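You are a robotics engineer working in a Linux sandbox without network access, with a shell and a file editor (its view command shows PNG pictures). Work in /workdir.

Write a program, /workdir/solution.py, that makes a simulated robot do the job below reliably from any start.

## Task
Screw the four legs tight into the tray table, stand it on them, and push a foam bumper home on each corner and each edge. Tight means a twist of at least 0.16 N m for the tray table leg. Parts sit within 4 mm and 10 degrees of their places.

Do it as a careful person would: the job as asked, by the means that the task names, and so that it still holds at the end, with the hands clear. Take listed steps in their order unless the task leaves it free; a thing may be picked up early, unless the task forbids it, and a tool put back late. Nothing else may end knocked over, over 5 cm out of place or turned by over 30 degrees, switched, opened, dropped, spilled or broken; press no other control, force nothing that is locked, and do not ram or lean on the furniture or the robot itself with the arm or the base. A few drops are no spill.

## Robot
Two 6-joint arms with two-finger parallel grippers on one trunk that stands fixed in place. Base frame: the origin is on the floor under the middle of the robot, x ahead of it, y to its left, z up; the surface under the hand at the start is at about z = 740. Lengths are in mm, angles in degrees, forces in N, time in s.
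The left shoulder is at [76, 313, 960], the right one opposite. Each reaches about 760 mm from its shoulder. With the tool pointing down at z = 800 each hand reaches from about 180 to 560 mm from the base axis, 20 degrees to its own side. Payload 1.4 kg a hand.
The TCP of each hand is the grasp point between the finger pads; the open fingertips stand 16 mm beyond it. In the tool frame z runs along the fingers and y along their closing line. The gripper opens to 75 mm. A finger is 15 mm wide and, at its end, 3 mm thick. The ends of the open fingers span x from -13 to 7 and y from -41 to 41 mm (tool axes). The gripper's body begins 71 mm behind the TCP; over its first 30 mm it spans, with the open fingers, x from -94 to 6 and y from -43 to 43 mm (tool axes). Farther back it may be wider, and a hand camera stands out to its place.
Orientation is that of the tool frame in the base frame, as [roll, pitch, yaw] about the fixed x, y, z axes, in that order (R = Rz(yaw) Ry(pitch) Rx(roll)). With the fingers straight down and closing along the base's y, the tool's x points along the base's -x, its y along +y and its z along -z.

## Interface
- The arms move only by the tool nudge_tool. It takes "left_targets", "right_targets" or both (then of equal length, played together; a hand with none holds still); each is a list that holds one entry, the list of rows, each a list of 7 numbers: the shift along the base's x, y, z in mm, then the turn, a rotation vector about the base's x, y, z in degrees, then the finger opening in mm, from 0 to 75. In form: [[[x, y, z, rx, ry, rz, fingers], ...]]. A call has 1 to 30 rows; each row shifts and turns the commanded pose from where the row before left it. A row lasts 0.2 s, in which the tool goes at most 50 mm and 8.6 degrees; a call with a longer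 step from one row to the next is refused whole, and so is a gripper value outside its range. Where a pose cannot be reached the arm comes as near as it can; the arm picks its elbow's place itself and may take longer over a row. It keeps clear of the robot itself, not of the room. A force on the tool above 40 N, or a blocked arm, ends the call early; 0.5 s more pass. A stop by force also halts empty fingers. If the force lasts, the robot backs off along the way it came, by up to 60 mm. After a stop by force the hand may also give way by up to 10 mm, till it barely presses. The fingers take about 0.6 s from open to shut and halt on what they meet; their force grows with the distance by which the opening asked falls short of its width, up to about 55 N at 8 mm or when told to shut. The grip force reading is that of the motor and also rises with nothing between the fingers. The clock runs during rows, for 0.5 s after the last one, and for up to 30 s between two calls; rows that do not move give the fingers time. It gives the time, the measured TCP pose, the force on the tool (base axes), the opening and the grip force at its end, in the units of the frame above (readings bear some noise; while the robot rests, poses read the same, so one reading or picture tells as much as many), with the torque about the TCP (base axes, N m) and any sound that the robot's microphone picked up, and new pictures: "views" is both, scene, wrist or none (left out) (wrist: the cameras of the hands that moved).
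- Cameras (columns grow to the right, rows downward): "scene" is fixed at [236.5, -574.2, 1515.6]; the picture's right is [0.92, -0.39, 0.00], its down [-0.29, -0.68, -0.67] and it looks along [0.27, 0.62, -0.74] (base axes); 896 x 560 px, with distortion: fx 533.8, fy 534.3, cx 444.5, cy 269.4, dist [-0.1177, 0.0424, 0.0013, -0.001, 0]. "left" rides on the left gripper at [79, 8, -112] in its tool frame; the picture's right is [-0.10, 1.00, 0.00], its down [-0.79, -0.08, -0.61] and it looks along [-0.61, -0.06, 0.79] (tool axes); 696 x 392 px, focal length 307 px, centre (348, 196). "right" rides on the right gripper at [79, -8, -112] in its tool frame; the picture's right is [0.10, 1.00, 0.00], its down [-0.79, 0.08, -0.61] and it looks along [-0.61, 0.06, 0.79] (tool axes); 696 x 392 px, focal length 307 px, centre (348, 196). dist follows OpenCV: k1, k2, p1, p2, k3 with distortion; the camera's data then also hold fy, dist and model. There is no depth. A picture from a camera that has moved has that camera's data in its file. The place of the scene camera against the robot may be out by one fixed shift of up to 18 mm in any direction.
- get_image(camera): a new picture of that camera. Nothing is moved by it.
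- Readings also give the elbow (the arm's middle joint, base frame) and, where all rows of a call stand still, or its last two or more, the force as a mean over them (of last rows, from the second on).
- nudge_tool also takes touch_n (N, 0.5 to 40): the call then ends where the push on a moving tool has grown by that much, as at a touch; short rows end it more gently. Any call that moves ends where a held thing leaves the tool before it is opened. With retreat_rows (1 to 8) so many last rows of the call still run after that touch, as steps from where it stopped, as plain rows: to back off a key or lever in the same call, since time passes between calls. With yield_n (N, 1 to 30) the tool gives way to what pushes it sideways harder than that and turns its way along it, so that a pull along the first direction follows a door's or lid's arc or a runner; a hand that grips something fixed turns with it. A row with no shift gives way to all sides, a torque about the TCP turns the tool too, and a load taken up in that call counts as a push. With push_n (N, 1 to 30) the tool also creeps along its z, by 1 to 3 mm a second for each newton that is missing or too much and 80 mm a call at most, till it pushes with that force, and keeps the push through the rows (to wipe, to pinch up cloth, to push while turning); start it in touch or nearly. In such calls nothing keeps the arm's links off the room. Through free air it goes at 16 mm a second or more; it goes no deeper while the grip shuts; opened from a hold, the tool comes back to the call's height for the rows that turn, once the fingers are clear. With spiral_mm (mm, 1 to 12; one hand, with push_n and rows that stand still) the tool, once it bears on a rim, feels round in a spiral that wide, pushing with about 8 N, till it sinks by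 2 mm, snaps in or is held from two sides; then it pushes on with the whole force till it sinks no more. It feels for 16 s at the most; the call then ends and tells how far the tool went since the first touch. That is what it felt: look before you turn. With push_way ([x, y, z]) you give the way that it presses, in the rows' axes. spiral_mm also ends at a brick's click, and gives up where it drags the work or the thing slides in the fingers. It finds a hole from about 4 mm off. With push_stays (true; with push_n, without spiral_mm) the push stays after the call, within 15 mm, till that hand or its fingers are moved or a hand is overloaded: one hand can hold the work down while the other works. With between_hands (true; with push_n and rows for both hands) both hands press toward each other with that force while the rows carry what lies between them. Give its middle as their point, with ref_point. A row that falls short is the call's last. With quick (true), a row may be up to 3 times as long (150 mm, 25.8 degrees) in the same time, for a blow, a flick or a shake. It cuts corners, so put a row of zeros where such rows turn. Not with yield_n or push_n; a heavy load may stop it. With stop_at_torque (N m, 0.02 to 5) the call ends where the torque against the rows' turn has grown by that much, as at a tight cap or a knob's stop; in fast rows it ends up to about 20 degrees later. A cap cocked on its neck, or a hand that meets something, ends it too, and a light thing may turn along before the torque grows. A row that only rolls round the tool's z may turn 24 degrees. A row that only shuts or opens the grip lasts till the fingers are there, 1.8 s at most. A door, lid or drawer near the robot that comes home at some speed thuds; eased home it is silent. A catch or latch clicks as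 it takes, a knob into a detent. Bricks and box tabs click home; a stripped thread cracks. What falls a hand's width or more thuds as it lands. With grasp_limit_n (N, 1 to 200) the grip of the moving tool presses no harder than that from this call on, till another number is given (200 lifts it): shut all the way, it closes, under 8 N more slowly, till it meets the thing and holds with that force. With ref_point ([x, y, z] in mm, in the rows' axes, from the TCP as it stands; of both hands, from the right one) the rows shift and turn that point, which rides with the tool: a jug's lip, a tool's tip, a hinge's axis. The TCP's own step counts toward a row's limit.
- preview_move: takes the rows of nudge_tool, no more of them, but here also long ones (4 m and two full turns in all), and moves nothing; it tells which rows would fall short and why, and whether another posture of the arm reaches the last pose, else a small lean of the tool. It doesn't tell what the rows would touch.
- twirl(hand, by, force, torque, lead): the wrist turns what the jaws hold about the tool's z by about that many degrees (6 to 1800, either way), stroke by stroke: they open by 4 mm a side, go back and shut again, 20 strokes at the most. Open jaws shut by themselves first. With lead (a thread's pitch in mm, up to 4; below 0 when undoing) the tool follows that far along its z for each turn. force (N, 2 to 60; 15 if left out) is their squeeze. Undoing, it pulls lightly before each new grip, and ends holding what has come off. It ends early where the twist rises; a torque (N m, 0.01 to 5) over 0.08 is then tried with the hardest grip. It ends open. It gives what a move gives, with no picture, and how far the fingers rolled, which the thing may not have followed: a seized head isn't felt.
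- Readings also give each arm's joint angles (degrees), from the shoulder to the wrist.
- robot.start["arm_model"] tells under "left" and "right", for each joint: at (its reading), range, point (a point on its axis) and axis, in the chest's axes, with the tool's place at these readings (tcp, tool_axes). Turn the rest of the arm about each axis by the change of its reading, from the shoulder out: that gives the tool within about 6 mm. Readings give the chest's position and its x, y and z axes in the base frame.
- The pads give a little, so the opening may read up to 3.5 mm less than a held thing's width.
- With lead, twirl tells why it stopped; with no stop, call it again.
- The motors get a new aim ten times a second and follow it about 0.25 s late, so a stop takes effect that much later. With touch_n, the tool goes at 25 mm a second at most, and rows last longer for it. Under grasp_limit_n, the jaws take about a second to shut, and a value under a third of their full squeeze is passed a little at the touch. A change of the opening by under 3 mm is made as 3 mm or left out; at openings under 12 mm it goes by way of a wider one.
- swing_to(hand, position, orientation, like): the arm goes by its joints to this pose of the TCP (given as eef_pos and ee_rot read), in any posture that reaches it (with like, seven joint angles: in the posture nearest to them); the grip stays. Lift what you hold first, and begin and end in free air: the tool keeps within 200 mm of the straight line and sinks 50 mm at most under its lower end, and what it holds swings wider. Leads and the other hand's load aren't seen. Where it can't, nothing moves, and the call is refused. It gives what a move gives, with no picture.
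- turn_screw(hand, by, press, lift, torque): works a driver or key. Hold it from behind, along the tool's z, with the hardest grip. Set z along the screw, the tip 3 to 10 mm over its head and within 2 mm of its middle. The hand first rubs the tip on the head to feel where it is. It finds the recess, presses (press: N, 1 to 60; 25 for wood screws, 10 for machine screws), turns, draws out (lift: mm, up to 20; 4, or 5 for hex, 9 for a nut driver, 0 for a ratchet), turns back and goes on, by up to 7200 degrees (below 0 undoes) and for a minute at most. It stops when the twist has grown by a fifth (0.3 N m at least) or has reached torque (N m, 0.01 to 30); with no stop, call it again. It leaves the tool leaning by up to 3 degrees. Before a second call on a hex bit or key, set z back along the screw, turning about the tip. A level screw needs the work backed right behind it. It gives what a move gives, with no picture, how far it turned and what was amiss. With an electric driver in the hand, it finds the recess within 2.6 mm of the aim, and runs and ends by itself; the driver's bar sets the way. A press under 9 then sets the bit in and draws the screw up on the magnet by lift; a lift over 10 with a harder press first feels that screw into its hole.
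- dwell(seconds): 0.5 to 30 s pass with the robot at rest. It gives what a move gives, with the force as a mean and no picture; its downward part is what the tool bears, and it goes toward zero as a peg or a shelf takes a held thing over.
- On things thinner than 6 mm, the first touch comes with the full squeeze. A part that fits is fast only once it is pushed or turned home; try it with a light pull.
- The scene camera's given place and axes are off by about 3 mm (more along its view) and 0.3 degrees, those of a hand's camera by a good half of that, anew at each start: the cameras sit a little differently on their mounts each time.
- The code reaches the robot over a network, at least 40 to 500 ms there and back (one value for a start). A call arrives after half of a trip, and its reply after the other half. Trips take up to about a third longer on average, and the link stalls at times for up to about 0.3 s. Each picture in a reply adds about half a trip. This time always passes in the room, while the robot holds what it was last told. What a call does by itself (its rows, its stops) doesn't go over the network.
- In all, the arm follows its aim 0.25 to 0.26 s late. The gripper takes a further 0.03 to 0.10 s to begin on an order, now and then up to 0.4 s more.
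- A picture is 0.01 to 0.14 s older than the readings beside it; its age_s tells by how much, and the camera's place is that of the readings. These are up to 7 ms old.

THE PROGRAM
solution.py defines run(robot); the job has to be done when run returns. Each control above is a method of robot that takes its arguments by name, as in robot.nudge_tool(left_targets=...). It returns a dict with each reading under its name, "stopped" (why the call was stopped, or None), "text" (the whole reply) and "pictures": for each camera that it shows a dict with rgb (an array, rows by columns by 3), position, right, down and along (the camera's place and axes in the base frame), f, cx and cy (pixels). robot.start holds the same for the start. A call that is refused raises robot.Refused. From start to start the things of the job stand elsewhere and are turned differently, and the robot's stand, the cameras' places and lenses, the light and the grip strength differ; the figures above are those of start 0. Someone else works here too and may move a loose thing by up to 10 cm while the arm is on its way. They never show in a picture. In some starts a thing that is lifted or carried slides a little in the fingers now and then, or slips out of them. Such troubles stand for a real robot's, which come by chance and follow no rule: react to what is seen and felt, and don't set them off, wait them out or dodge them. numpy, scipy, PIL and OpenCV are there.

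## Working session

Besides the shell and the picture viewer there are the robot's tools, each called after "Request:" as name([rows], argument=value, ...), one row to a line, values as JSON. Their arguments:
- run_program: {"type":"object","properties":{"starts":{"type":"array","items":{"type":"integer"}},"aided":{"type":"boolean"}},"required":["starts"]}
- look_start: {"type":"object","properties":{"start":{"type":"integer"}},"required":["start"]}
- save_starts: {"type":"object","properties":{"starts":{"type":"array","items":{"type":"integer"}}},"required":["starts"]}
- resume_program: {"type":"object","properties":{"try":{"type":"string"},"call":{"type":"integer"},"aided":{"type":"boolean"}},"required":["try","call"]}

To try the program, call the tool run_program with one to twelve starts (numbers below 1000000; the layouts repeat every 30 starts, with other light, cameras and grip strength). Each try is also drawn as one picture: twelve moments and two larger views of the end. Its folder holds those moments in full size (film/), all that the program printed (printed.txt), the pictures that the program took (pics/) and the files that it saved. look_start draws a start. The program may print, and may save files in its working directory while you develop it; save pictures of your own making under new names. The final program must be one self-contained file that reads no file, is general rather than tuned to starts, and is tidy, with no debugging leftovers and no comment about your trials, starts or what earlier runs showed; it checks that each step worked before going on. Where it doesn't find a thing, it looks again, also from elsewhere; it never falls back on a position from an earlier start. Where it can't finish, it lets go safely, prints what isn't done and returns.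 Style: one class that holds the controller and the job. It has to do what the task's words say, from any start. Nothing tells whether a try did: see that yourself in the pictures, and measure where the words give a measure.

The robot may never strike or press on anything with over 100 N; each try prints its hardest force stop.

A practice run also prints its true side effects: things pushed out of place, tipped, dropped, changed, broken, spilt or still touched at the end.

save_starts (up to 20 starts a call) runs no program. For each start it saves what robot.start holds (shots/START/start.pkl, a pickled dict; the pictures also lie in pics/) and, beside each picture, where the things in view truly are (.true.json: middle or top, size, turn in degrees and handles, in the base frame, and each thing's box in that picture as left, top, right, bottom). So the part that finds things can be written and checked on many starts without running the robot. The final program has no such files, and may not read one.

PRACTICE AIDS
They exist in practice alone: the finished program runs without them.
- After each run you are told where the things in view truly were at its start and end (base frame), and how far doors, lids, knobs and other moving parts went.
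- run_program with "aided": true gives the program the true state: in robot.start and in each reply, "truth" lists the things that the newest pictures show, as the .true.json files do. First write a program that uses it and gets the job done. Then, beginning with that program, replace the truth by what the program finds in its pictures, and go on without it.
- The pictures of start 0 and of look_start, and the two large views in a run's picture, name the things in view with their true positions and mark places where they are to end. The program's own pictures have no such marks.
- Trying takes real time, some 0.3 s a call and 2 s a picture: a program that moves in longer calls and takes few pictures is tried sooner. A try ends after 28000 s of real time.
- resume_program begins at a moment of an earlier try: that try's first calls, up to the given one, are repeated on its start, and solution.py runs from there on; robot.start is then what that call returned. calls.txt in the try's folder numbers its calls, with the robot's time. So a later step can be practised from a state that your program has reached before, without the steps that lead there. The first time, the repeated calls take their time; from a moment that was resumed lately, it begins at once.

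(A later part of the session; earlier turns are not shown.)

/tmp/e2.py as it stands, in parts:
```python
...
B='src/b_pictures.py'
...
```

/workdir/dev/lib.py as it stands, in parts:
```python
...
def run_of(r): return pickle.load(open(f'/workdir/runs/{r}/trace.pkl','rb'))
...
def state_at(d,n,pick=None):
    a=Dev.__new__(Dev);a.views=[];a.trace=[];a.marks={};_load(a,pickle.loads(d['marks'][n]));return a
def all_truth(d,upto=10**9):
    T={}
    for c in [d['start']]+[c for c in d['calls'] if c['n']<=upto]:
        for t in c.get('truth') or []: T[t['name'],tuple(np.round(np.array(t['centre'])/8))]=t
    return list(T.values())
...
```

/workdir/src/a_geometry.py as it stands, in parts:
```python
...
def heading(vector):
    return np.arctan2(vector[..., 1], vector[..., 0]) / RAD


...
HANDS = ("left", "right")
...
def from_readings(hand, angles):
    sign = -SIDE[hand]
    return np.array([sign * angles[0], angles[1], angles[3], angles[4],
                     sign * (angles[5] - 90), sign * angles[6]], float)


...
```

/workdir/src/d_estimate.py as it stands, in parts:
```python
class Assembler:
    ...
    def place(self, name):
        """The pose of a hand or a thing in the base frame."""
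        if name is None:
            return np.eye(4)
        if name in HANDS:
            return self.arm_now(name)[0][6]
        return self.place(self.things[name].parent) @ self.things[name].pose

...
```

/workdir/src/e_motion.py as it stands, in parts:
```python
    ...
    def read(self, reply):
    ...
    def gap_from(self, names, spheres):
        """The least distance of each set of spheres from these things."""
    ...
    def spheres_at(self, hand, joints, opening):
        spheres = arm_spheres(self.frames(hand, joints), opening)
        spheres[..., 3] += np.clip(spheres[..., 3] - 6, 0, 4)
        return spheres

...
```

Request:
run_program(starts=[0,1,2,3,4,5,7,8,9,12,16,25], aided=true)

```text
start 0: the program ran to its end; ended at 2152 s after 780 calls; force stops 0; side effects: none; picture: runs/053_start0/film.png
truly, at the start (base frame, mm): tray table top middle [460.0, 60.0, 760.0], turned -90.0 degrees; tray table leg middle [553.0, 462.0, 761.0], turned -27.0 degrees; tray table leg middle [754.0, 419.0, 756.0], turned -5.0 degrees; tray table leg middle [553.0, 269.0, 762.0], turned -94.0 degrees; tray table leg middle [571.0, 352.0, 762.0], turned -36.0 degrees; corner bumper middle [421.0, 294.0, 762.0], turned 45.0 degrees; corner bumper middle [421.0, 394.0, 762.0], turned 45.0 degrees; corner bumper middle [331.0, 294.0, 762.0], turned 45.0 degrees; corner bumper middle [331.0, 394.0, 762.0], turned 45.0 degrees; long edge bumper middle [460.0, -161.0, 762.0], turned 0.0 degrees; short edge bumper middle [380.0, -286.0, 762.0], turned 0.0 degrees; long edge bumper middle [460.0, -223.0, 762.0], turned 0.0 degrees; short edge bumper middle [540.0, -286.0, 762.0], turned 0.0 degrees; work board middle [460.0, 60.0,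 743.0], turned -90.0 degrees
truly, at the end (base frame, mm): tray table top middle [370.0, 99.0, 876.0], turned -87.0 degrees; tray table leg middle [310.0, -22.0, 811.0], turned 109.0 degrees; tray table leg middle [444.0, -14.0, 811.0], turned 172.0 degrees; corner bumper middle [480.0, -47.0, 884.0], turned 48.0 degrees; corner bumper middle [463.0, 255.0, 884.0], turned 138.0 degrees; corner bumper middle [278.0, -58.0, 884.0], turned -42.0 degrees; corner bumper middle [261.0, 244.0, 884.0], turned -132.0 degrees; long edge bumper middle [261.0, 92.0, 884.0], turned -87.0 degrees; short edge bumper middle [379.0, -61.0, 884.0], turned 3.0 degrees; long edge bumper middle [480.0, 105.0, 884.0], turned 93.0 degrees; short edge bumper middle [361.0, 258.0, 884.0], turned -177.0 degrees
next_step: the leg 4 or the tray is not where it was
next_step: the leg 4 was not found
next_step: a move was stopped: stopped in row 15 (right hand): the arm was blocked (hand on something outside); the commanded pose is now the measured one
next_step: a move was stopped: stopped in row 16 (right hand): the arm was blocked (hand on something outside); the commanded pose is now the measured one
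next_step: the left hand missed the corner bumper 1
next_step: the corner bumper 1 has moved
next_step: the corner bumper 1 or the tray is not where it was
next_step: the corner bumper 1 has moved
next_step: a move was stopped: stopped in row 10 (right hand): the arm was blocked (hand on something outside); the commanded pose is now the measured one
The table is assembled.
calls 779 time 2151.8 cpu 184 wall 2759

start 1: the program ran to its end; ended at 2045 s after 647 calls; force stops 1, the hardest at 56 N; side effects: none; picture: runs/053_start1/film.png
truly, at the start (base frame, mm): tray table top middle [453.0, 21.0, 760.0], turned 175.0 degrees; tray table leg middle [632.0, 401.0, 761.0], turned -175.0 degrees; tray table leg middle [535.0, 184.0, 762.0], turned 158.0 degrees; tray table leg middle [593.0, 339.0, 762.0], turned 146.0 degrees; tray table leg middle [590.0, 251.0, 762.0], turned -157.0 degrees; corner bumper middle [421.0, 244.0, 762.0], turned 45.0 degrees; corner bumper middle [421.0, 344.0, 762.0], turned 45.0 degrees; corner bumper middle [331.0, 244.0, 762.0], turned 45.0 degrees; corner bumper middle [331.0, 344.0, 762.0], turned 45.0 degrees; long edge bumper middle [460.0, -211.0, 762.0], turned 0.0 degrees; short edge bumper middle [380.0, -336.0, 762.0], turned 0.0 degrees; long edge bumper middle [460.0, -273.0, 762.0], turned 0.0 degrees; short edge bumper middle [540.0, -336.0, 762.0], turned 0.0 degrees; work board middle [460.0, 10.0, 743.0], turned -90.0 degrees
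truly, at the end (base frame, mm): tray table top middle [353.0, 23.0, 876.0], turned -82.0 degrees; tray table leg middle [404.0, 148.0, 811.0], turned 16.0 degrees; tray table leg middle [303.0, -102.0, 811.0], turned -41.0 degrees; tray table leg middle [435.0, -84.0, 811.0], turned -43.0 degrees; corner bumper middle [474.0, -114.0, 884.0], turned 53.0 degrees; corner bumper middle [433.0, 186.0, 884.0], turned 143.0 degrees; corner bumper middle [273.0, -141.0, 884.0], turned -37.0 degrees; corner bumper middle [232.0, 159.0, 884.0], turned -127.0 degrees; long edge bumper middle [235.0, 5.0, 884.0], turned -78.0 degrees; short edge bumper middle [382.0, -338.0, 762.0], turned 0.0 degrees; long edge bumper middle [462.0, 37.0, 884.0], turned 98.0 degrees; short edge bumper middle [542.0, -338.0, 762.0], turned 0.0 degrees
next_step: a move was stopped: stopped in row 15 (right hand): the arm was blocked (hand on something outside); the commanded pose is now the measured one
next_step: a move was stopped: stopped in row 15 (left hand): the arm was blocked (hand on something outside); the commanded pose is now the measured one
next_step: the long bumper 2 has come off the rim
next_step: the long bumper 2 was not found
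next_step: the tray was not found
next_step: the tray was not found
next_step: the tray was not found
next_step: the tray was not found
next_step: the tray was not found
Not done: the long bumper 2 isn't pushed home; the short bumper 1 isn't pushed home; the short bumper 2 isn't pushed home
calls 647 time 2044.4 cpu 264 wall 2572

start 2: the program ran to its end; ended at 1809 s after 643 calls; force stops 0; side effects: none; picture: runs/053_start2/film.png
truly, at the start (base frame, mm): tray table top middle [360.0, -40.0, 760.0], turned -90.0 degrees; tray table leg middle [507.0, 170.0, 761.0], turned 173.0 degrees; tray table leg middle [354.0, 388.0, 760.0], turned -176.0 degrees; tray table leg middle [462.0, 328.0, 762.0], turned -57.0 degrees; tray table leg middle [213.0, 442.0, 756.0], turned -80.0 degrees; corner bumper middle [321.0, 194.0, 762.0], turned 45.0 degrees; corner bumper middle [321.0, 294.0, 762.0], turned 45.0 degrees; corner bumper middle [231.0, 194.0, 762.0], turned 45.0 degrees; corner bumper middle [231.0, 294.0, 762.0], turned 45.0 degrees; long edge bumper middle [360.0, -261.0, 762.0], turned 0.0 degrees; short edge bumper middle [280.0, -386.0, 762.0], turned 0.0 degrees; long edge bumper middle [360.0, -323.0, 762.0], turned 0.0 degrees; short edge bumper middle [440.0, -386.0, 762.0], turned 0.0 degrees; work board middle [360.0, -40.0, 743.0], turned -90.0 degrees; tray table leaflet middle [728.0, -60.0, 873.0], turned -88.0 degrees
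truly, at the end (base frame, mm): tray table top middle [305.0, -41.0, 876.0], turned -84.0 degrees; tray table leg middle [226.0, 68.0, 811.0], turned 73.0 degrees; tray table leg middle [384.0, -150.0, 811.0], turned -64.0 degrees; tray table leg middle [359.0, 82.0, 811.0], turned 113.0 degrees; corner bumper middle [421.0, -181.0, 884.0], turned 51.0 degrees; corner bumper middle [220.0, -202.0, 884.0], turned -39.0 degrees; corner bumper middle [390.0, 120.0, 884.0], turned 141.0 degrees; corner bumper middle [188.0, 99.0, 884.0], turned -129.0 degrees; long edge bumper middle [360.0, -261.0, 762.0], turned 0.0 degrees; short edge bumper middle [280.0, -386.0, 762.0], turned 0.0 degrees; short edge bumper middle [440.0, -386.0, 762.0], turned 0.0 degrees
next_step: a move was stopped: stopped in row 5 (left hand): the held thing left the tool; the commanded pose is now the measured one
next_step: the leg 3 or the tray is not where it was
next_step: a move was stopped: stopped in row 15 (left hand): the arm was blocked (hand on something outside); the commanded pose is now the measured one
next_step: the long bumper 2 has come off the rim
next_step: the long bumper 2 was not found
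next_step: the tray was not found
next_step: the tray was not found
next_step: the tray was not found
next_step: the tray was not found
Not done: the long bumper 1 isn't pushed home; the long bumper 2 isn't pushed home; the short bumper 1 isn't pushed home; the short bumper 2 isn't pushed home
calls 642 time 1809.4 cpu 212 wall 2277

start 3: the program ran to its end; ended at 1892 s after 694 calls; force stops 0; side effects: none; picture: runs/053_start3/film.png
truly, at the start (base frame, mm): tray table top middle [460.0, -90.0, 760.0], turned -90.0 degrees; tray table leg middle [640.0, 57.0, 760.0], turned 95.0 degrees; tray table leg middle [589.0, 165.0, 761.0], turned 168.0 degrees; tray table leg middle [658.0, 226.0, 756.0], turned 86.0 degrees; tray table leg middle [517.0, 315.0, 761.0], turned -137.0 degrees; corner bumper middle [421.0, 144.0, 762.0], turned 45.0 degrees; corner bumper middle [421.0, 244.0, 762.0], turned 45.0 degrees; corner bumper middle [331.0, 144.0, 762.0], turned 45.0 degrees; corner bumper middle [331.0, 244.0, 762.0], turned 45.0 degrees; long edge bumper middle [460.0, -311.0, 762.0], turned 0.0 degrees; short edge bumper middle [380.0, -436.0, 762.0], turned 0.0 degrees; long edge bumper middle [460.0, -373.0, 762.0], turned 0.0 degrees; short edge bumper middle [540.0, -436.0, 762.0], turned 0.0 degrees; work board middle [460.0, -90.0, 743.0], turned -90.0 degrees
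truly, at the end (base frame, mm): tray table top middle [365.0, -104.0, 876.0], turned -99.0 degrees; tray table leg middle [279.0, -208.0, 811.0], turned 34.0 degrees; corner bumper middle [440.0, -270.0, 884.0], turned 36.0 degrees; corner bumper middle [240.0, -236.0, 884.0], turned -54.0 degrees; corner bumper middle [489.0, 29.0, 884.0], turned 126.0 degrees; corner bumper middle [290.0, 62.0, 884.0], turned -144.0 degrees; long edge bumper middle [454.0, -342.0, 762.0], turned 0.0 degrees; short edge bumper middle [341.0, -277.0, 884.0], turned -23.0 degrees; long edge bumper middle [460.0, -373.0, 762.0], turned 0.0 degrees; short edge bumper middle [540.0, -435.0, 762.0], turned 0.0 degrees
next_step: a move was stopped: stopped in row 8 (right hand): the held thing left the tool; the commanded pose is now the measured one
next_step: the leg 2 has moved
next_step: a move was stopped: stopped in row 15 (left hand): the arm was blocked (hand on something outside); the commanded pose is now the measured one
next_step: a move was stopped: stopped in row 15 (left hand): the arm was blocked (hand on something outside); the commanded pose is now the measured one
next_step: the long bumper 2 didn't go onto the rim
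next_step: a move was stopped: stopped in row 15 (left hand): the arm was blocked (hand on something outside); the commanded pose is now the measured one
next_step: the long bumper 2 didn't go onto the rim
next_step: the long bumper 1 or the tray is not where it was
next_step: the long bumper 1 was not found
next_step: a move was stopped: stopped in row 15 (left hand): the arm was blocked (hand on something outside); the commanded pose is now the measured one
Not done: the long bumper 1 isn't pushed home; the long bumper 2 isn't pushed home; the short bumper 1 isn't pushed home; the short bumper 2 isn't pushed home
calls 694 time 1891.8 cpu 149 wall 2488

start 4: the program ran to its end; ended at 1297 s after 442 calls; force stops 2, the hardest at 64 N; side effects: none; picture: runs/053_start4/film.png
truly, at the start (base frame, mm): tray table top middle [410.0, 110.0, 760.0], turned -90.0 degrees; tray table leg middle [416.0, 525.0, 761.0], turned 175.0 degrees; tray table leg middle [572.0, 203.0, 761.0], turned -144.0 degrees; tray table leg middle [583.0, 89.0, 761.0], turned -133.0 degrees; tray table leg middle [513.0, 523.0, 761.0], turned 102.0 degrees; corner bumper middle [371.0, 344.0, 762.0], turned 45.0 degrees; corner bumper middle [371.0, 444.0, 762.0], turned 45.0 degrees; corner bumper middle [281.0, 344.0, 762.0], turned 45.0 degrees; corner bumper middle [281.0, 444.0, 762.0], turned 45.0 degrees; long edge bumper middle [410.0, -111.0, 762.0], turned 0.0 degrees; short edge bumper middle [330.0, -236.0, 762.0], turned 0.0 degrees; long edge bumper middle [410.0, -173.0, 762.0], turned 0.0 degrees; short edge bumper middle [490.0, -236.0, 762.0], turned 0.0 degrees; work board middle [410.0, 110.0, 743.0], turned -90.0 degrees
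truly, at the end (base frame, mm): tray table top middle [350.0, 137.0, 876.0], turned -86.0 degrees; tray table leg middle [275.0, 249.0, 811.0], turned -148.0 degrees; tray table leg middle [409.0, 258.0, 811.0], turned -31.0 degrees; tray table leg middle [291.0, 16.0, 811.0], turned 53.0 degrees; corner bumper middle [371.0, 433.0, 762.0], turned 49.0 degrees; corner bumper middle [282.0, 344.0, 762.0], turned 45.0 degrees; corner bumper middle [282.0, 444.0, 762.0], turned 45.0 degrees; long edge bumper middle [410.0, -110.0, 762.0], turned 0.0 degrees; short edge bumper middle [330.0, -235.0, 762.0], turned 0.0 degrees; long edge bumper middle [410.0, -172.0, 762.0], turned 0.0 degrees; short edge bumper middle [490.0, -235.0, 762.0], turned 0.0 degrees
next_step: the corner bumper 1 didn't go onto the rim
next_step: a move was stopped: stopped in row 13 (right hand): the force on the tool passed its limit at 64 N (the readings are from after the stop); the commanded pose is now the measured one
next_step: a move was stopped: stopped in row 10 (right hand): the arm was blocked (hand on something outside); the commanded pose is now the measured one
next_step: the corner bumper 1 has come off the rim
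next_step: a move was stopped: stopped in row 16 (right hand): the arm was blocked (hand on something outside); the commanded pose is now the measured one
next_step: a move was stopped: stopped in row 15 (right hand): the arm was blocked (hand on something outside); the commanded pose is now the measured one
Not done: the corner bumper 1 isn't pushed home; the corner bumper 2 isn't pushed home; the corner bumper 3 isn't pushed home; the corner bumper 4 isn't pushed home; the long bumper 1 isn't pushed home; the long bumper 2 isn't pushed home; the short bumper 1 isn't pushed home; the short bumper 2 isn't pushed home
calls 441 time 1296.6 cpu 93 wall 1792

start 5: the program ran to its end; ended at 1864 s after 631 calls; force stops 0; side effects: none; picture: runs/053_start5/film.png
truly, at the start (base frame, mm): tray table top middle [360.0, 60.0, 760.0], turned -90.0 degrees; tray table leg middle [406.0, 440.0, 761.0], turned 136.0 degrees; tray table leg middle [580.0, 20.0, 756.0], turned 155.0 degrees; tray table leg middle [405.0, 385.0, 811.0], turned 12.0 degrees; tray table leg middle [482.0, 381.0, 762.0], turned -148.0 degrees; corner bumper middle [321.0, 294.0, 762.0], turned 45.0 degrees; corner bumper middle [321.0, 394.0, 762.0], turned 45.0 degrees; corner bumper middle [231.0, 294.0, 762.0], turned 45.0 degrees; corner bumper middle [231.0, 394.0, 762.0], turned 45.0 degrees; long edge bumper middle [360.0, -161.0, 762.0], turned 0.0 degrees; short edge bumper middle [280.0, -286.0, 762.0], turned 0.0 degrees; long edge bumper middle [360.0, -223.0, 762.0], turned 0.0 degrees; short edge bumper middle [440.0, -286.0, 762.0], turned 0.0 degrees; work board middle [360.0, 60.0, 743.0], turned -90.0 degrees; tray table leaflet middle [710.0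, 86.0, 873.0], turned -96.0 degrees
truly, at the end (base frame, mm): tray table top middle [292.0, 66.0, 876.0], turned -70.0 degrees; tray table leg middle [315.0, 199.0, 811.0], turned 53.0 degrees; tray table leg middle [189.0, 153.0, 811.0], turned 152.0 degrees; tray table leg middle [269.0, -67.0, 811.0], turned 27.0 degrees; corner bumper middle [438.0, -42.0, 884.0], turned 65.0 degrees; corner bumper middle [326.0, 395.0, 762.0], turned 43.0 degrees; corner bumper middle [335.0, 243.0, 884.0], turned 155.0 degrees; corner bumper middle [246.0, 401.0, 762.0], turned 41.0 degrees; long edge bumper middle [359.0, -162.0, 762.0], turned 0.0 degrees; short edge bumper middle [279.0, -287.0, 762.0], turned 0.0 degrees; long edge bumper middle [359.0, -224.0, 762.0], turned 0.0 degrees; short edge bumper middle [439.0, -287.0, 762.0], turned 0.0 degrees
next_step: the leg 2 or the tray is not where it was
next_step: a move was stopped: stopped in row 4 (right hand): the arm was blocked (forearm on the other arm); the commanded pose is now the measured one
next_step: the corner bumper 1 didn't go onto the rim
next_step: the corner bumper 4 didn't go onto the rim
next_step: the corner bumper 1 didn't go onto the rim
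next_step: the corner bumper 4 didn't go onto the rim
next_step: the corner bumper 4 didn't go onto the rim
next_step: the corner bumper 1 didn't go onto the rim
next_step: the corner bumper 4 didn't go onto the rim
Not done: the corner bumper 1 isn't pushed home; the corner bumper 4 isn't pushed home; the long bumper 1 isn't pushed home; the long bumper 2 isn't pushed home; the short bumper 1 isn't pushed home; the short bumper 2 isn't pushed home
calls 630 time 1863.5 cpu 172 wall 2954

start 7: the program ran to its end; ended at 1818 s after 663 calls; force stops 0; side effects: none; picture: runs/053_start7/film.png
truly, at the start (base frame, mm): tray table top middle [346.0, -53.0, 760.0], turned 93.0 degrees; tray table leg middle [545.0, 278.0, 761.0], turned 106.0 degrees; tray table leg middle [565.0, 337.0, 761.0], turned 99.0 degrees; tray table leg middle [457.0, 247.0, 762.0], turned -168.0 degrees; tray table leg middle [435.0, 388.0, 760.0], turned -176.0 degrees; corner bumper middle [371.0, 194.0, 762.0], turned 45.0 degrees; corner bumper middle [371.0, 294.0, 762.0], turned 45.0 degrees; corner bumper middle [281.0, 194.0, 762.0], turned 45.0 degrees; corner bumper middle [281.0, 294.0, 762.0], turned 45.0 degrees; long edge bumper middle [410.0, -261.0, 762.0], turned 0.0 degrees; short edge bumper middle [330.0, -386.0, 762.0], turned 0.0 degrees; long edge bumper middle [410.0, -323.0, 762.0], turned 0.0 degrees; short edge bumper middle [490.0, -386.0, 762.0], turned 0.0 degrees; work board middle [410.0, -40.0, 743.0], turned -90.0 degrees
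truly, at the end (base frame, mm): tray table top middle [351.0, -35.0, 876.0], turned 89.0 degrees; tray table leg middle [416.0, -153.0, 811.0], turned 71.0 degrees; tray table leg middle [420.0, 81.0, 811.0], turned 82.0 degrees; tray table leg middle [282.0, -151.0, 811.0], turned -17.0 degrees; tray table leg middle [286.0, 83.0, 811.0], turned -16.0 degrees; corner bumper middle [455.0, 115.0, 884.0], turned 134.0 degrees; corner bumper middle [450.0, -188.0, 884.0], turned 44.0 degrees; corner bumper middle [247.0, -184.0, 884.0], turned -46.0 degrees; corner bumper middle [253.0, 118.0, 884.0], turned -136.0 degrees; long edge bumper middle [213.0, -26.0, 883.0], turned -78.0 degrees; short edge bumper middle [329.0, -386.0, 762.0], turned 0.0 degrees; long edge bumper middle [461.0, -37.0, 884.0], turned 89.0 degrees; short edge bumper middle [489.0, -386.0, 762.0], turned 0.0 degrees
next_step: the leg 1 has moved
next_step: a move was stopped: stopped in row 15 (left hand): the arm was blocked (hand on something outside); the commanded pose is now the measured one
next_step: the long bumper 2 has come off the rim
next_step: the long bumper 2 was not found
next_step: the long bumper 2 was not found
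next_step: the short bumper 2 was not found
next_step: the short bumper 2 was not found
next_step: the short bumper 2 was not found
Not done: the long bumper 2 isn't pushed home; the short bumper 1 isn't pushed home; the short bumper 2 isn't pushed home
calls 663 time 1818.2 cpu 167 wall 2261

start 8: the program ran to its end; ended at 731 s after 279 calls; force stops 0; side effects: none; picture: runs/053_start8/film.png
truly, at the start (base frame, mm): tray table top middle [358.0, 12.0, 760.0], turned 177.0 degrees; tray table leg middle [346.0, 177.0, 761.0], turned -116.0 degrees; tray table leg middle [517.0, 385.0, 761.0], turned -56.0 degrees; tray table leg middle [519.0, 196.0, 761.0], turned -97.0 degrees; tray table leg middle [422.0, 359.0, 762.0], turned 152.0 degrees; corner bumper middle [321.0, 294.0, 762.0], turned 45.0 degrees; corner bumper middle [321.0, 394.0, 762.0], turned 45.0 degrees; corner bumper middle [231.0, 294.0, 762.0], turned 45.0 degrees; corner bumper middle [231.0, 394.0, 762.0], turned 45.0 degrees; long edge bumper middle [360.0, -161.0, 762.0], turned 0.0 degrees; short edge bumper middle [280.0, -286.0, 762.0], turned 0.0 degrees; long edge bumper middle [360.0, -223.0, 762.0], turned 0.0 degrees; short edge bumper middle [440.0, -286.0, 762.0], turned 0.0 degrees; work board middle [360.0, 60.0, 743.0], turned -90.0 degrees; tray table leaflet middle [690.0, 79.0, 873.0], turned -88.0 degrees
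truly, at the end (base frame, mm): tray table top middle [357.0, 13.0, 760.0], turned 176.0 degrees; tray table leg middle [236.0, -46.0, 825.0], turned -83.0 degrees; tray table leg middle [518.0, 384.0, 761.0], turned -55.0 degrees; tray table leg middle [245.0, 88.0, 825.0], turned -168.0 degrees; tray table leg middle [422.0, 359.0, 762.0], turned 152.0 degrees; corner bumper middle [321.0, 293.0, 762.0], turned 45.0 degrees; corner bumper middle [321.0, 393.0, 762.0], turned 45.0 degrees; corner bumper middle [231.0, 293.0, 762.0], turned 45.0 degrees; corner bumper middle [231.0, 393.0, 762.0], turned 45.0 degrees; long edge bumper middle [360.0, -161.0, 762.0], turned 0.0 degrees; short edge bumper middle [280.0, -286.0, 762.0], turned 0.0 degrees; long edge bumper middle [360.0, -223.0, 762.0], turned 0.0 degrees; short edge bumper middle [440.0, -286.0, 762.0], turned 0.0 degrees
next_step: the leg 4 didn't find its stud
next_step: the right hand missed the leg 2
next_step: the right hand missed the leg 2
next_step: the right hand missed the leg 2
next_step: the right hand missed the leg 2
next_step: the right hand missed the leg 2
next_step: the right hand missed the leg 2
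next_step: the right hand missed the leg 2
next_step: the right hand missed the leg 2
Not done: the leg 1 isn't screwed tight; the leg 3 isn't screwed tight; the table doesn't stand on its legs; the corner bumper 1 isn't pushed home; the corner bumper 2 isn't pushed home; the corner bumper 3 isn't pushed home; the corner bumper 4 isn't pushed home; the long bumper 1 isn't pushed home; the long bumper 2 isn't pushed home; the short bumper 1 isn't pushed home; the short bumper 2 isn't pushed home
calls 279 time 730.6 cpu 51 wall 1119

start 9: the program ran to its end; ended at 2216 s after 750 calls; force stops 1, the hardest at 51 N; side effects: none; picture: runs/053_start9/film.png
truly, at the start (base frame, mm): tray table top middle [442.0, -51.0, 760.0], turned 82.0 degrees; tray table leg middle [695.0, 113.0, 755.0], turned 164.0 degrees; tray table leg middle [601.0, 373.0, 761.0], turned -163.0 degrees; tray table leg middle [710.0, 46.0, 756.0], turned 167.0 degrees; tray table leg middle [621.0, 272.0, 761.0], turned -117.0 degrees; corner bumper middle [421.0, 194.0, 762.0], turned 45.0 degrees; corner bumper middle [421.0, 294.0, 762.0], turned 45.0 degrees; corner bumper middle [331.0, 194.0, 762.0], turned 45.0 degrees; corner bumper middle [331.0, 294.0, 762.0], turned 45.0 degrees; long edge bumper middle [460.0, -261.0, 762.0], turned 0.0 degrees; short edge bumper middle [380.0, -386.0, 762.0], turned 0.0 degrees; long edge bumper middle [460.0, -323.0, 762.0], turned 0.0 degrees; short edge bumper middle [540.0, -386.0, 762.0], turned 0.0 degrees; work board middle [460.0, -40.0, 743.0], turned -90.0 degrees
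truly, at the end (base frame, mm): tray table top middle [369.0, -51.0, 876.0], turned 94.0 degrees; tray table leg middle [428.0, 70.0, 811.0], turned 31.0 degrees; tray table leg middle [444.0, -163.0, 811.0], turned 5.0 degrees; corner bumper middle [278.0, -208.0, 884.0], turned -41.0 degrees; corner bumper middle [460.0, 107.0, 884.0], turned 139.0 degrees; corner bumper middle [480.0, -195.0, 884.0], turned 49.0 degrees; corner bumper middle [258.0, 93.0, 884.0], turned -131.0 degrees; long edge bumper middle [259.0, -58.0, 884.0], turned -86.0 degrees; short edge bumper middle [359.0, 110.0, 884.0], turned -176.0 degrees; long edge bumper middle [479.0, -44.0, 884.0], turned 94.0 degrees; short edge bumper middle [380.0, -211.0, 884.0], turned 4.0 degrees
next_step: a move was stopped: stopped in row 15 (left hand): the arm was blocked (hand on something outside); the commanded pose is now the measured one
next_step: the short bumper 1 has come off the rim
next_step: the short bumper 1 was not found
next_step: the tray was not found
next_step: the tray was not found
next_step: the short bumper 1 was not found
next_step: the tray was not found
Not done: the short bumper 1 isn't pushed home
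calls 750 time 2215.5 cpu 239 wall 2717

start 12: the program ran to its end; ended at 523 s after 237 calls; force stops 0; side effects: none; picture: runs/053_start12/film.png
truly, at the start (base frame, mm): tray table top middle [460.0, 110.0, 760.0], turned -90.0 degrees; tray table leg middle [705.0, 117.0, 756.0], turned 165.0 degrees; tray table leg middle [622.0, 376.0, 761.0], turned 169.0 degrees; tray table leg middle [304.0, 143.0, 762.0], turned -170.0 degrees; tray table leg middle [424.0, 537.0, 760.0], turned -8.0 degrees; corner bumper middle [421.0, 344.0, 762.0], turned 45.0 degrees; corner bumper middle [421.0, 444.0, 762.0], turned 45.0 degrees; corner bumper middle [331.0, 344.0, 762.0], turned 45.0 degrees; corner bumper middle [331.0, 444.0, 762.0], turned 45.0 degrees; long edge bumper middle [460.0, -111.0, 762.0], turned 0.0 degrees; short edge bumper middle [380.0, -236.0, 762.0], turned 0.0 degrees; long edge bumper middle [460.0, -173.0, 762.0], turned 0.0 degrees; short edge bumper middle [540.0, -236.0, 762.0], turned 0.0 degrees; work board middle [460.0, 110.0, 743.0], turned -90.0 degrees
truly, at the end (base frame, mm): tray table top middle [460.0, 110.0, 760.0], turned -90.0 degrees; tray table leg middle [705.0, 117.0, 756.0], turned 165.0 degrees; tray table leg middle [622.0, 376.0, 762.0], turned 169.0 degrees; tray table leg middle [482.0, 182.0, 774.0], turned -120.0 degrees; tray table leg middle [424.0, 537.0, 760.0], turned -8.0 degrees; corner bumper middle [418.0, 346.0, 762.0], turned 41.0 degrees; corner bumper middle [421.0, 444.0, 762.0], turned 45.0 degrees; corner bumper middle [331.0, 344.0, 762.0], turned 45.0 degrees; corner bumper middle [331.0, 444.0, 762.0], turned 45.0 degrees; long edge bumper middle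 [460.0, -111.0, 762.0], turned 0.0 degrees; short edge bumper middle [380.0, -236.0, 762.0], turned 0.0 degrees; long edge bumper middle [460.0, -173.0, 762.0], turned 0.0 degrees; short edge bumper middle [540.0, -236.0, 762.0], turned 0.0 degrees
next_step: a move was stopped: stopped in row 6 (left hand): the held thing left the tool; the commanded pose is now the measured one
next_step: a move was stopped: stopped in row 6 (left hand): the held thing left the tool; the commanded pose is now the measured one
Not done: the leg 1 isn't screwed tight; the leg 2 isn't screwed tight; the leg 3 isn't screwed tight; the leg 4 isn't screwed tight; the table doesn't stand on its legs; the corner bumper 1 isn't pushed home; the corner bumper 2 isn't pushed home; the corner bumper 3 isn't pushed home; the corner bumper 4 isn't pushed home; the long bumper 1 isn't pushed home; the long bumper 2 isn't pushed home; the short bumper 1 isn't pushed home; the short bumper 2 isn't pushed home
calls 237 time 523.4 cpu 75 wall 640

start 16: the program ran to its end; ended at 408 s after 166 calls; force stops 2, the hardest at 86 N; side effects: none; picture: runs/053_start16/film.png
truly, at the start (base frame, mm): tray table top middle [360.0, -90.0, 760.0], turned -90.0 degrees; tray table leg middle [626.0, 155.0, 756.0], turned 143.0 degrees; tray table leg middle [551.0, 20.0, 759.0], turned 24.0 degrees; tray table leg middle [574.0, -80.0, 757.0], turned 32.0 degrees; tray table leg middle [605.0, 79.0, 779.0], turned -38.0 degrees; corner bumper middle [321.0, 144.0, 762.0], turned 45.0 degrees; corner bumper middle [321.0, 244.0, 762.0], turned 45.0 degrees; corner bumper middle [231.0, 144.0, 762.0], turned 45.0 degrees; corner bumper middle [231.0, 244.0, 762.0],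 turned 45.0 degrees; long edge bumper middle [360.0, -311.0, 762.0], turned 0.0 degrees; short edge bumper middle [280.0, -436.0, 762.0], turned 0.0 degrees; long edge bumper middle [360.0, -373.0, 762.0], turned 0.0 degrees; short edge bumper middle [440.0, -436.0, 762.0], turned 0.0 degrees; work board middle [360.0, -90.0, 743.0], turned -90.0 degrees
truly, at the end (base frame, mm): tray table top middle [360.0, -90.0, 760.0], turned -90.0 degrees; tray table leg middle [599.0, 176.0, 756.0], turned 144.0 degrees; tray table leg middle [279.0, -65.0, 773.0], turned -170.0 degrees; tray table leg middle [588.0, -69.0, 756.0], turned 8.0 degrees; tray table leg middle [320.0, -71.0, 774.0], turned 17.0 degrees; corner bumper middle [321.0, 144.0, 762.0], turned 45.0 degrees; corner bumper middle [321.0, 244.0, 762.0], turned 45.0 degrees; long edge bumper middle [360.0, -311.0, 762.0], turned 0.0 degrees; short edge bumper middle [280.0, -436.0, 762.0], turned 0.0 degrees; long edge bumper middle [360.0, -373.0, 762.0], turned 0.0 degrees; short edge bumper middle [440.0, -435.0, 762.0], turned 0.0 degrees
next_step: a move was stopped: stopped in row 16 (right hand): the force on the tool passed its limit at 86 N (the readings are from after the stop); the commanded pose is now the measured one
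method: a move was stopped: stopped in row 6 (right hand): the force on the tool passed its limit at 40 N (the readings are from after the stop); the commanded pose is now the measured one
method: a move was stopped: stopped in row 6 (right hand): the arm was blocked (hand on something outside); the commanded pose is now the measured one
next_step: the leg 4 or the tray is not where it was
next_step: the leg 4 was not found
next_step: the leg 4 was not found
next_step: the leg 4 was not found
next_step: the leg 1 was not found
Not done: the leg 1 isn't screwed tight; the leg 2 isn't screwed tight; the leg 3 isn't screwed tight; the leg 4 isn't screwed tight; the table doesn't stand on its legs; the corner bumper 1 isn't pushed home; the corner bumper 2 isn't pushed home; the corner bumper 3 isn't pushed home; the corner bumper 4 isn't pushed home; the long bumper 1 isn't pushed home; the long bumper 2 isn't pushed home; the short bumper 1 isn't pushed home; the short bumper 2 isn't pushed home
calls 166 time 408.4 cpu 72 wall 496

start 25: the program ran to its end; ended at 776 s after 275 calls; force stops 0; side effects: none; picture: runs/053_start25/film.png
truly, at the start (base frame, mm): tray table top middle [460.0, 160.0, 760.0], turned -90.0 degrees; tray table leg middle [587.0, 557.0, 761.0], turned -58.0 degrees; tray table leg middle [658.0, 495.0, 756.0], turned -94.0 degrees; tray table leg middle [311.0, 179.0, 761.0], turned -21.0 degrees; tray table leg middle [678.0, 321.0, 755.0], turned 161.0 degrees; corner bumper middle [421.0, 394.0, 762.0], turned 45.0 degrees; corner bumper middle [421.0, 494.0, 762.0], turned 45.0 degrees; corner bumper middle [331.0, 394.0, 762.0], turned 45.0 degrees; corner bumper middle [331.0, 494.0, 762.0], turned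 45.0 degrees; long edge bumper middle [460.0, -61.0, 762.0], turned 0.0 degrees; short edge bumper middle [380.0, -186.0, 762.0], turned 0.0 degrees; long edge bumper middle [460.0, -123.0, 762.0], turned 0.0 degrees; short edge bumper middle [540.0, -186.0, 762.0], turned 0.0 degrees; work board middle [460.0, 160.0, 743.0], turned -90.0 degrees
truly, at the end (base frame, mm): tray table top middle [376.0, 175.0, 760.0], turned -91.0 degrees; tray table leg middle [445.0, 290.0, 825.0], turned 135.0 degrees; tray table leg middle [444.0, 158.0, 774.0], turned 178.0 degrees; tray table leg middle [311.0, 293.0, 825.0], turned -128.0 degrees; corner bumper middle [422.0, 394.0, 762.0], turned 45.0 degrees; corner bumper middle [422.0, 494.0, 762.0], turned 45.0 degrees; corner bumper middle [332.0, 394.0, 762.0], turned 45.0 degrees; corner bumper middle [332.0, 494.0, 762.0], turned 45.0 degrees; long edge bumper middle [460.0, -61.0, 762.0], turned 0.0 degrees; short edge bumper middle [380.0, -185.0, 762.0], turned 0.0 degrees; long edge bumper middle [460.0, -123.0, 762.0], turned 0.0 degrees; short edge bumper middle [540.0, -186.0, 762.0], turned 0.0 degrees
next_step: the leg 3 was not found
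next_step: the leg 3 was not found
next_step: the leg 3 was not found
next_step: the leg 3 was not found
next_step: no loose leg is within reach
next_step: no loose leg is within reach
next_step: no loose leg is within reach
Not done: the leg 3 isn't screwed tight; the table doesn't stand on its legs; the corner bumper 1 isn't pushed home; the corner bumper 2 isn't pushed home; the corner bumper 3 isn't pushed home; the corner bumper 4 isn't pushed home; the long bumper 1 isn't pushed home; the long bumper 2 isn't pushed home; the short bumper 1 isn't pushed home; the short bumper 2 isn't pushed home
calls 275 time 776.2 cpu 67 wall 993
```

```bash
cd /workdir; cat lg.sh; f(){ grep -v -E " look |twist|cand|settle" runs/053_start$1/log.txt | cut -c1-190; }; echo == 16; f 16 | sed -n 15,48p; echo == 12; f 12 | sed -n 16,60p
```

```text
#!/bin/bash
# lg.sh RUN [from] : condensed log
cat /workdir/runs/$1*/log.txt | grep -v -E "^ +(File|return|~|\^|self|a\.|try)" | cut -c1-${W:-230}
== 16
[12 28]   search leg 4 True [546.8  15.9 759.3] [ 0.5 -0.9 -0.1] 29.0
[12 28] MARK check_slot short bumper 2
[16 62]   search short bumper 2 True [ 273.3 -439.6  763.2] [ 0.  0. -1.] 180.0
[18 67] MARK stand_up leg 4 right
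[18 67]   plan leg 4 right 5.3 slant 56 at [-1.9  8.4 -7.2] to [ 279.9 -140.5  823.5] [0. 0. 1.]
[18 67] MARK pick_up right leg 4 30
[21 79] STOPPED stopped in row 16 (right hand): the force on the tool passed its limit at 86 N (the readings are from after the stop); the commanded pose is now the measured one
[22 80] FAILED pick_up a move was stopped: stopped in row 16 (right hand): the force on the tool passed its limit at 86 N (the readings are from after the stop); the commanded pose is now th
[22 80] FAILED stand_up a move was stopped: stopped in row 16 (right hand): the force on the tool passed its limit at 86 N (the readings are from after the stop); the commanded pose is now t
[22 80] MISHAP a move was stopped: stopped in row 16 (right hand): the force on the tool passed its limit at 86 N (the readings are from after the stop); the commanded pose is now the measur
[22 80] MARK let_go 
[25 83] STOPPED stopped in row 6 (right hand): the force on the tool passed its limit at 40 N (the readings are from after the stop); the commanded pose is now the measured one
[26 84] FAILED let_go a move was stopped: stopped in row 6 (right hand): the force on the tool passed its limit at 40 N (the readings are from after the stop); the commanded pose is now the 
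[26 84] MISHAP a move was stopped: stopped in row 6 (right hand): the force on the tool passed its limit at 40 N (the readings are from after the stop); the commanded pose is now the measure
[26 84] MARK let_go 
[29 88] STOPPED stopped in row 6 (right hand): the arm was blocked (hand on something outside); the commanded pose is now the measured one
[30 88] FAILED let_go a move was stopped: stopped in row 6 (right hand): the arm was blocked (hand on something outside); the commanded pose is now the measured one
[30 88] MISHAP a move was stopped: stopped in row 6 (right hand): the arm was blocked (hand on something outside); the commanded pose is now the measured one ['let_go', 'release', 'glide', '
[34 97] MARK find leg 4
[36 103]   search leg 4 True [570.2  33.2 757.9] [ 0.9 -0.4 -0.1] 66.0
[39 112] MARK stand_up leg 4 right
[39 112]   plan leg 4 None
[39 112]   plan leg 4 right 4.5 slant 126 at [-1.8  6.5 22.4] to [305.6 -65.5 773.6] [-0.3  1.  -0. ]
[39 112] MARK pick_up right leg 4 30
[44 127]   grip right 0 -> 28.1 57.4
[45 128] MARK set_down right
[50 141] MARK find leg 1
[52 146]   search leg 1 False
[54 150]   search leg 1 True [593.   81.4 773.5] [ 1.  -0.1  0.3] 85.0
[57 158] MARK find leg 2
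[60 167]   search leg 2 True [584.  -71.8 755.7] [ 0.1 -1.  -0. ] 7.0
[64 174] MARK stand_up leg 4 right
[64 174]   plan leg 4 right 2.2 slant 53 at [ 0.   0.  27.7] to [407.1 -64.9 823.2] [0. 0. 1.]
[64 174] MARK pick_up right leg 4 30
== 12
[12 28] MARK check_slot short bumper 2
[16 62]   search short bumper 2 True [ 533.6 -231.3  763.5] [-0. -0. -1.] 180.0
[18 68] MARK stand_up leg 2 right
[18 68]   plan leg 2 None
[18 68]   plan leg 2 right 4.2 slant 68 at [-2.8  9.5 10.7] to [403.5  41.  773.4] [-0.9  0.5 -0. ]
[18 68] MARK pick_up right leg 2 30
[23 80]   grip right 0 -> 28.9 52.9
[24 82] MARK set_down right
[33 106] MARK stand_up leg 2 right
[33 106]   plan leg 2 None
[33 106]   plan leg 2 left 3.6 slant 87 at [ -3.    5.7 -27.7] to [477.2 190.2 773.6] [-1.  0. -0.]
[33 106] MARK pick_up left leg 2 30
[37 114]   grip left 0 -> 30.4 52.7
[38 116] MARK set_down left
[45 129] MARK stand_up leg 2 right
[45 129]   plan leg 2 None
[45 129]   plan leg 2 left 3.4 slant 88 at [-2.5  8.5 -7.8] to [401.9  39.2 773.7] [-0.9  0.5 -0. ]
[45 129] MARK pick_up left leg 2 30
[49 137]   grip left 0 -> 29.6 52.5
[50 139] MARK set_down left
[56 150] MARK stand_up leg 2 right
[56 150]   plan leg 2 None
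[56 150]   plan leg 2 left 3.6 slant 96 at [-0.2  7.4 14.5] to [477.3 189.1 773.8] [-0.9  0.5 -0. ]
[56 150] MARK pick_up left leg 2 30
[60 158]   grip left 0 -> 28.9 53.4
[61 160] MARK set_down left
[67 170] MARK stand_up leg 2 right
[67 170]   plan leg 2 None
[67 170]   plan leg 2 left 3.6 slant 87 at [-1.8  7.2  2.7] to [502.6 339.8 761. ] [-1.  -0.3 -0. ]
[67 170] MARK pick_up left leg 2 30
[71 178]   grip left 0 -> 29.6 53.0
[72 180] MARK set_down left
[79 193] MARK stand_up leg 2 right
[79 193]   plan leg 2 None
[79 193]   plan leg 2 left 3.6 slant 91 at [-0.   4.7 -9.8] to [452.5 115.4 771.9] [-0.7  0.7 -0. ]
[79 193] MARK pick_up left leg 2 30
[83 201]   grip left 0 -> 30.0 53.0
[84 203] MARK set_down left
[90 215] MARK stand_up leg 2 right
[90 215]   plan leg 2 None
[90 215]   plan leg 2 left 3.7 slant 100 at [ 1.2  6.6 18.5] to [401.7  40.8 773. ] [-0.9  0.5 -0. ]
[90 215] MARK pick_up left leg 2 30
[94 223]   grip left 0 -> 28.9 52.9
[95 225] MARK set_down left
[103 242] MARK stand_up leg 2 right
```

```bash
cd /workdir; cat dev/call.py dev/ov.py dev/tr.py; cat > /tmp/t.py <<'EOF'
exec(open('/workdir/dev/lib.py').read())
d=run_of('053_start16')
for c in d['calls'][16:31]:
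    k=c['call'][1];print(c['n'],c['call'][0],{h:len(k[h+'_targets'][0]) for h in HANDS if h+'_targets' in k},k.get('quick'),c['right_eef_pos'],c['right_ee_rot'],from_readings('right',c['right_joint angles']),c['right_ft_force'],c['right_elbow'],c['right_grip_width'])
print(d['calls'][20]['text'][:600])
EOF
python3 /tmp/t.py
```

```text
exec(open('/workdir/dev/lib.py').read())
d=run_of(sys.argv[1])
for c in d['calls']:
    if c['n'] in map(int,sys.argv[2:]):
        print(c['n'],c['call'][0],{k:v for k,v in c['call'][1].items() if 'targets' not in k},len(c['call'][1].get('left_targets',[[]])[0]))
        print('  ',' | '.join(l for l in c['text'].split('\n') if not l.startswith(('chest','truth')) and 'elbow' not in l))
"""ov.py RUN n1 n2 ... [s=scale] [c=x0,y0,x1,y1] [k=columns]"""
exec(open('/workdir/dev/lib.py').read())
r=sys.argv[1];d=with_pics(r,run_of(r));opt=dict(x.split('=') for x in sys.argv[2:] if '=' in x);ims=[];sc=int(opt.get('s',1))
for n in [int(x) for x in sys.argv[2:] if '=' not in x]:
    for m,h,st in {(m,h):(m,h,st) for m,h,st in d["trace"]}.values():
        if m!=n: continue
        st=pickle.loads(st);st['cov']=None;a=Dev.__new__(Dev);_load(a,st);p=[c for c in d['calls'] if c['n']==n][0]['pictures'][h];p['rgb']=rgb_of(p)
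        im=overlay(a,a.view_of(h,p),p['rgb'],sc) if 'raw' not in opt else cv2.resize(p['rgb'][...,::-1],None,fx=sc,fy=sc,interpolation=cv2.INTER_CUBIC)
        if 'c' in opt: x0,y0,x1,y1=[int(v)*sc for v in opt['c'].split(',')];im=im[y0:y1,x0:x1].copy()
        cv2.putText(im,f'{n}{h[0]}',(5,20),0,.7,(255,255,255),2);ims.append(im)
k=int(opt.get('k',2));ims+=[0*ims[0]]*(-len(ims)%k)
cv2.imwrite('pics/o.png',np.vstack([np.hstack(ims[i:i+k]) for i in range(0,len(ims),k)]))
"""tr.py RUN n0 n1 word: per call widths, forces and true places"""
exec(open('/workdir/dev/lib.py').read())
d=run_of(sys.argv[1]);last={}
for c in d['calls']:
    T=[(t['name'][:2],[int(x) for x in t['centre']],int(t['yaw']),t['tilt']) for t in c.get('truth') or [] if isinstance(t,dict) and sys.argv[4] in t['name']]
    new=[t for t in T if (t[0],*t[1]) not in last]
    for t in T: last[(t[0],*t[1])]=1
    if int(sys.argv[2])<=c['n']<=int(sys.argv[3]):
        k=c['call'][1];hs=[h for h in HANDS if h+'_targets' in k] or [k.get('hand')]
        print(c['n'],round(c['time']),c['call'][0][:5],*[f"{h[0]} {len(k.get(h+'_targets',[[]])[0])} p{np.array(c[h+'_eef_pos']).round()} w{c[h+'_grip_width']} f{c[h+'_finger_force']} F{np.array(c[h+'_ft_force']).round()}" for h in hs],k.get('grasp_limit_n',''),*new)
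17 nudge_tool {'left': 11} True [278.7, -491.8, 831.4] [177.7, -23.1, 71.4] [-58.4  30.4 109.4  53.6 -19.1  48.4] [-0.3, 1.8, 0.5] [141.0, -431.0, 1188.0] 0.0
18 nudge_tool {'left': 1} None [278.8, -491.8, 831.4] [177.7, -23.1, 71.4] [-58.4  30.5 109.4  53.6 -19.1  48.4] [-1.3, 2.4, 0.5] [141.0, -431.0, 1188.0] 0.0
19 nudge_tool {'left': 13} True [278.8, -492.2, 831.4] [177.6, -23.1, 71.4] [-58.4  30.5 109.3  53.6 -19.2  48.4] [-1.2, 1.3, -0.3] [141.0, -431.0, 1188.0] 0.0
20 nudge_tool {'right': 17} True [487.6, -351.4, 857.5] [152.5, 8.7, -174.6] [-15.4  51.7  61.1  69.7 -28.6 -23.6] [-2.8, 0.7, 0.1] [279.1, -360.0, 1124.0] 44.8
21 nudge_tool {'right': 19} True [575.9, -27.9, 824.6] [-162.4, 37.7, -58.9] [ 20.9  71.2  31.8  62.6 -38.8 -89. ] [-8.0, -3.5, 4.3] [311.9, -204.1, 1045.0] 44.6
22 swing_to {} None [553.6, -37.0, 784.1] [-171.0, 38.7, -64.4] [ 20.8  73.6  35.   63.7 -38.9 -88.9] [-3.0, -1.7, -2.0] [315.0, -203.1, 1034.0] 44.8
23 swing_to {} None [557.5, -35.9, 791.1] [-169.5, 38.6, -63.4] [ 20.8  72.9  35.   63.2 -38.9 -88.9] [-3.4, -1.0, -1.6] [315.0, -203.0, 1038.2] 44.8
24 swing_to {} None [551.1, -38.4, 778.7] [-172.1, 38.9, -65.1] [ 20.8  74.3  34.9  64.  -39.  -88.9] [4.8, 0.8, -0.3] [316.0, -203.0, 1032.1] 44.8
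25 nudge_tool {'right': 6} None [562.0, -50.5, 784.1] [-169.0, 43.7, -64.0] [ 17.7  74.3  35.3  63.1 -44.3 -90.9] [3.0, 0.8, 1.5] [320.9, -216.0, 1032.0] 64.8
26 swing_to {} None [556.9, -53.6, 770.7] [-171.6, 43.6, -65.9] [ 17.7  75.6  35.3  63.5 -43.9 -90.8] [4.1, 1.2, 0.4] [323.0, -216.2, 1025.1] 64.8
27 swing_to {} None [556.9, -53.6, 770.7] [-171.6, 43.6, -65.9] [ 17.7  75.6  35.4  63.5 -43.9 -90.8] [5.1, 0.6, -0.5] [323.0, -216.0, 1026.0] 64.8
28 swing_to {} None [557.5, -53.5, 773.4] [-171.2, 43.6, -65.7] [ 17.7  75.3  35.5  63.5 -44.  -90.8] [-0.2, 0.4, -0.2] [322.1, -216.2, 1027.0] 64.8
29 nudge_tool {'right': 6} None [568.7, -69.7, 781.2] [-166.6, 48.6, -63.2] [ 14.2  74.7  37.1  62.3 -49.7 -93.7] [-0.4, 0.0, 1.5] [326.0, -232.9, 1029.9] 74.8
30 swing_to {} None [559.3, -73.5, 762.2] [-171.6, 48.7, -67.1] [ 14.2  77.1  36.1  64.  -49.1 -93.6] [5.4, 0.5, -1.4] [329.0, -231.9, 1018.9] 74.5
31 nudge_tool {'left': 15} True [563.5, -71.6, 768.8] [-169.5, 48.7, -65.5] [ 14.2  76.3  36.4  63.2 -49.4 -93.6] [4.8, -0.1, -0.1] [328.0, -231.9, 1023.0] 74.8
time: 78.8
left_eef_pos: [230.1, 422.2, 1051.5]
left_ee_rot: [-179.9, 14.9, -144.7]
left_ft_force: [-0.5, -0.3, -0.1]
left_ft_torque: [0.04, 0.02, 0.04]
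left_grip_width: 0.0
left_finger_force: 41.5
left_joint angles: [-35.8, -15.1, 0.0, 100.4, 79.9, 89.7, -0.5]
left_elbow: [19.9, 271.1, 1215.0]
right_eef_pos: [575.9, -27.9, 824.6]
right_ee_rot: [-162.4, 37.7, -58.9]
right_ft_force: [-8.0, -3.5, 4.3]
right_ft_torque: [-0.07, 0.15, 0.0]
right_grip_width: 44.6
right_finger_force: 0.1
right_joint angles: [20.9, 71.2, 0.0, 31.8, 62.6, 51.2, -89.0]
right_elbow: [311.9, -204.1, 1045.0]
right joints a
```

```bash
cd /workdir; grep -E "leaflet" runs/053_start16/log.txt | head -8 | cut -c1-200; cat > /tmp/t.py <<'EOF'
exec(open('/workdir/dev/lib.py').read())
import glob
for r in sorted(glob.glob('runs/053_*')):
    d=run_of(r[5:]);T=[t for t in all_truth(d) if 'leaflet' in t['name']];B=[t for t in all_truth(d) if 'board' in t['name']][0];a=state_at(d,12);M=a.place('leaflet')
    print(r[5:],'est',M[:3,3].round(),round(heading(M[:3,0])),a.things['leaflet'].lost,'true',[(t['centre'],t['yaw']) for t in T][:1],'board',B['centre'][:2])
d=run_of('053_start16');a=state_at(d,18)
c=d['calls'][20];q=from_readings('right',c['right_joint angles']);S=a.spheres_at('right',q,45)
for n in a.things: print(n,a.gap_from([n],S[None]).round(),end='; ')
print(S[np.argsort(-S[:,0]-S[:,3])[:4]])
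EOF
python3 /tmp/t.py; python3 -c "
import cv2,numpy as np,glob
f=sorted(glob.glob('/workdir/runs/053_start16/film/*'));print(f[:4])
cv2.imwrite('/workdir/pics/o.png',np.hstack([cv2.imread(x) for x in f[1:3]]))"
```

```text
[12 28]     cand leaflet 0.65 1809 [ 716.2 -124.6  745.7] [0. 0. 1.] [ 0.1  1.  -0. ] 606/0.76 324/0.92 412/0.96 333/0.68 178/0.72 81/0.94 144/1.00 80/0.92 8/1.00
[12 28]   search leaflet True [ 716.2 -124.6  745.7] [0. 0. 1.] -7.0
['/workdir/runs/053_start16/film/00_0s.png', '/workdir/runs/053_start16/film/01_16s.png', '/workdir/runs/053_start16/film/02_66s.png', '/workdir/runs/053_start16/film/03_86s.png']Traceback (most recent call last):
  File "/tmp/t.py", line 4, in <module>
    d=run_of(r[5:]);T=[t for t in all_truth(d) if 'leaflet' in t['name']];B=[t for t in all_truth(d) if 'board' in t['name']][0];a=state_at(d,12);M=a.place('leaflet')
                                                                                                                                   ~~~~~~~~^^^^^^
  File "<string>", line 30, in state_at
KeyError: 12
```

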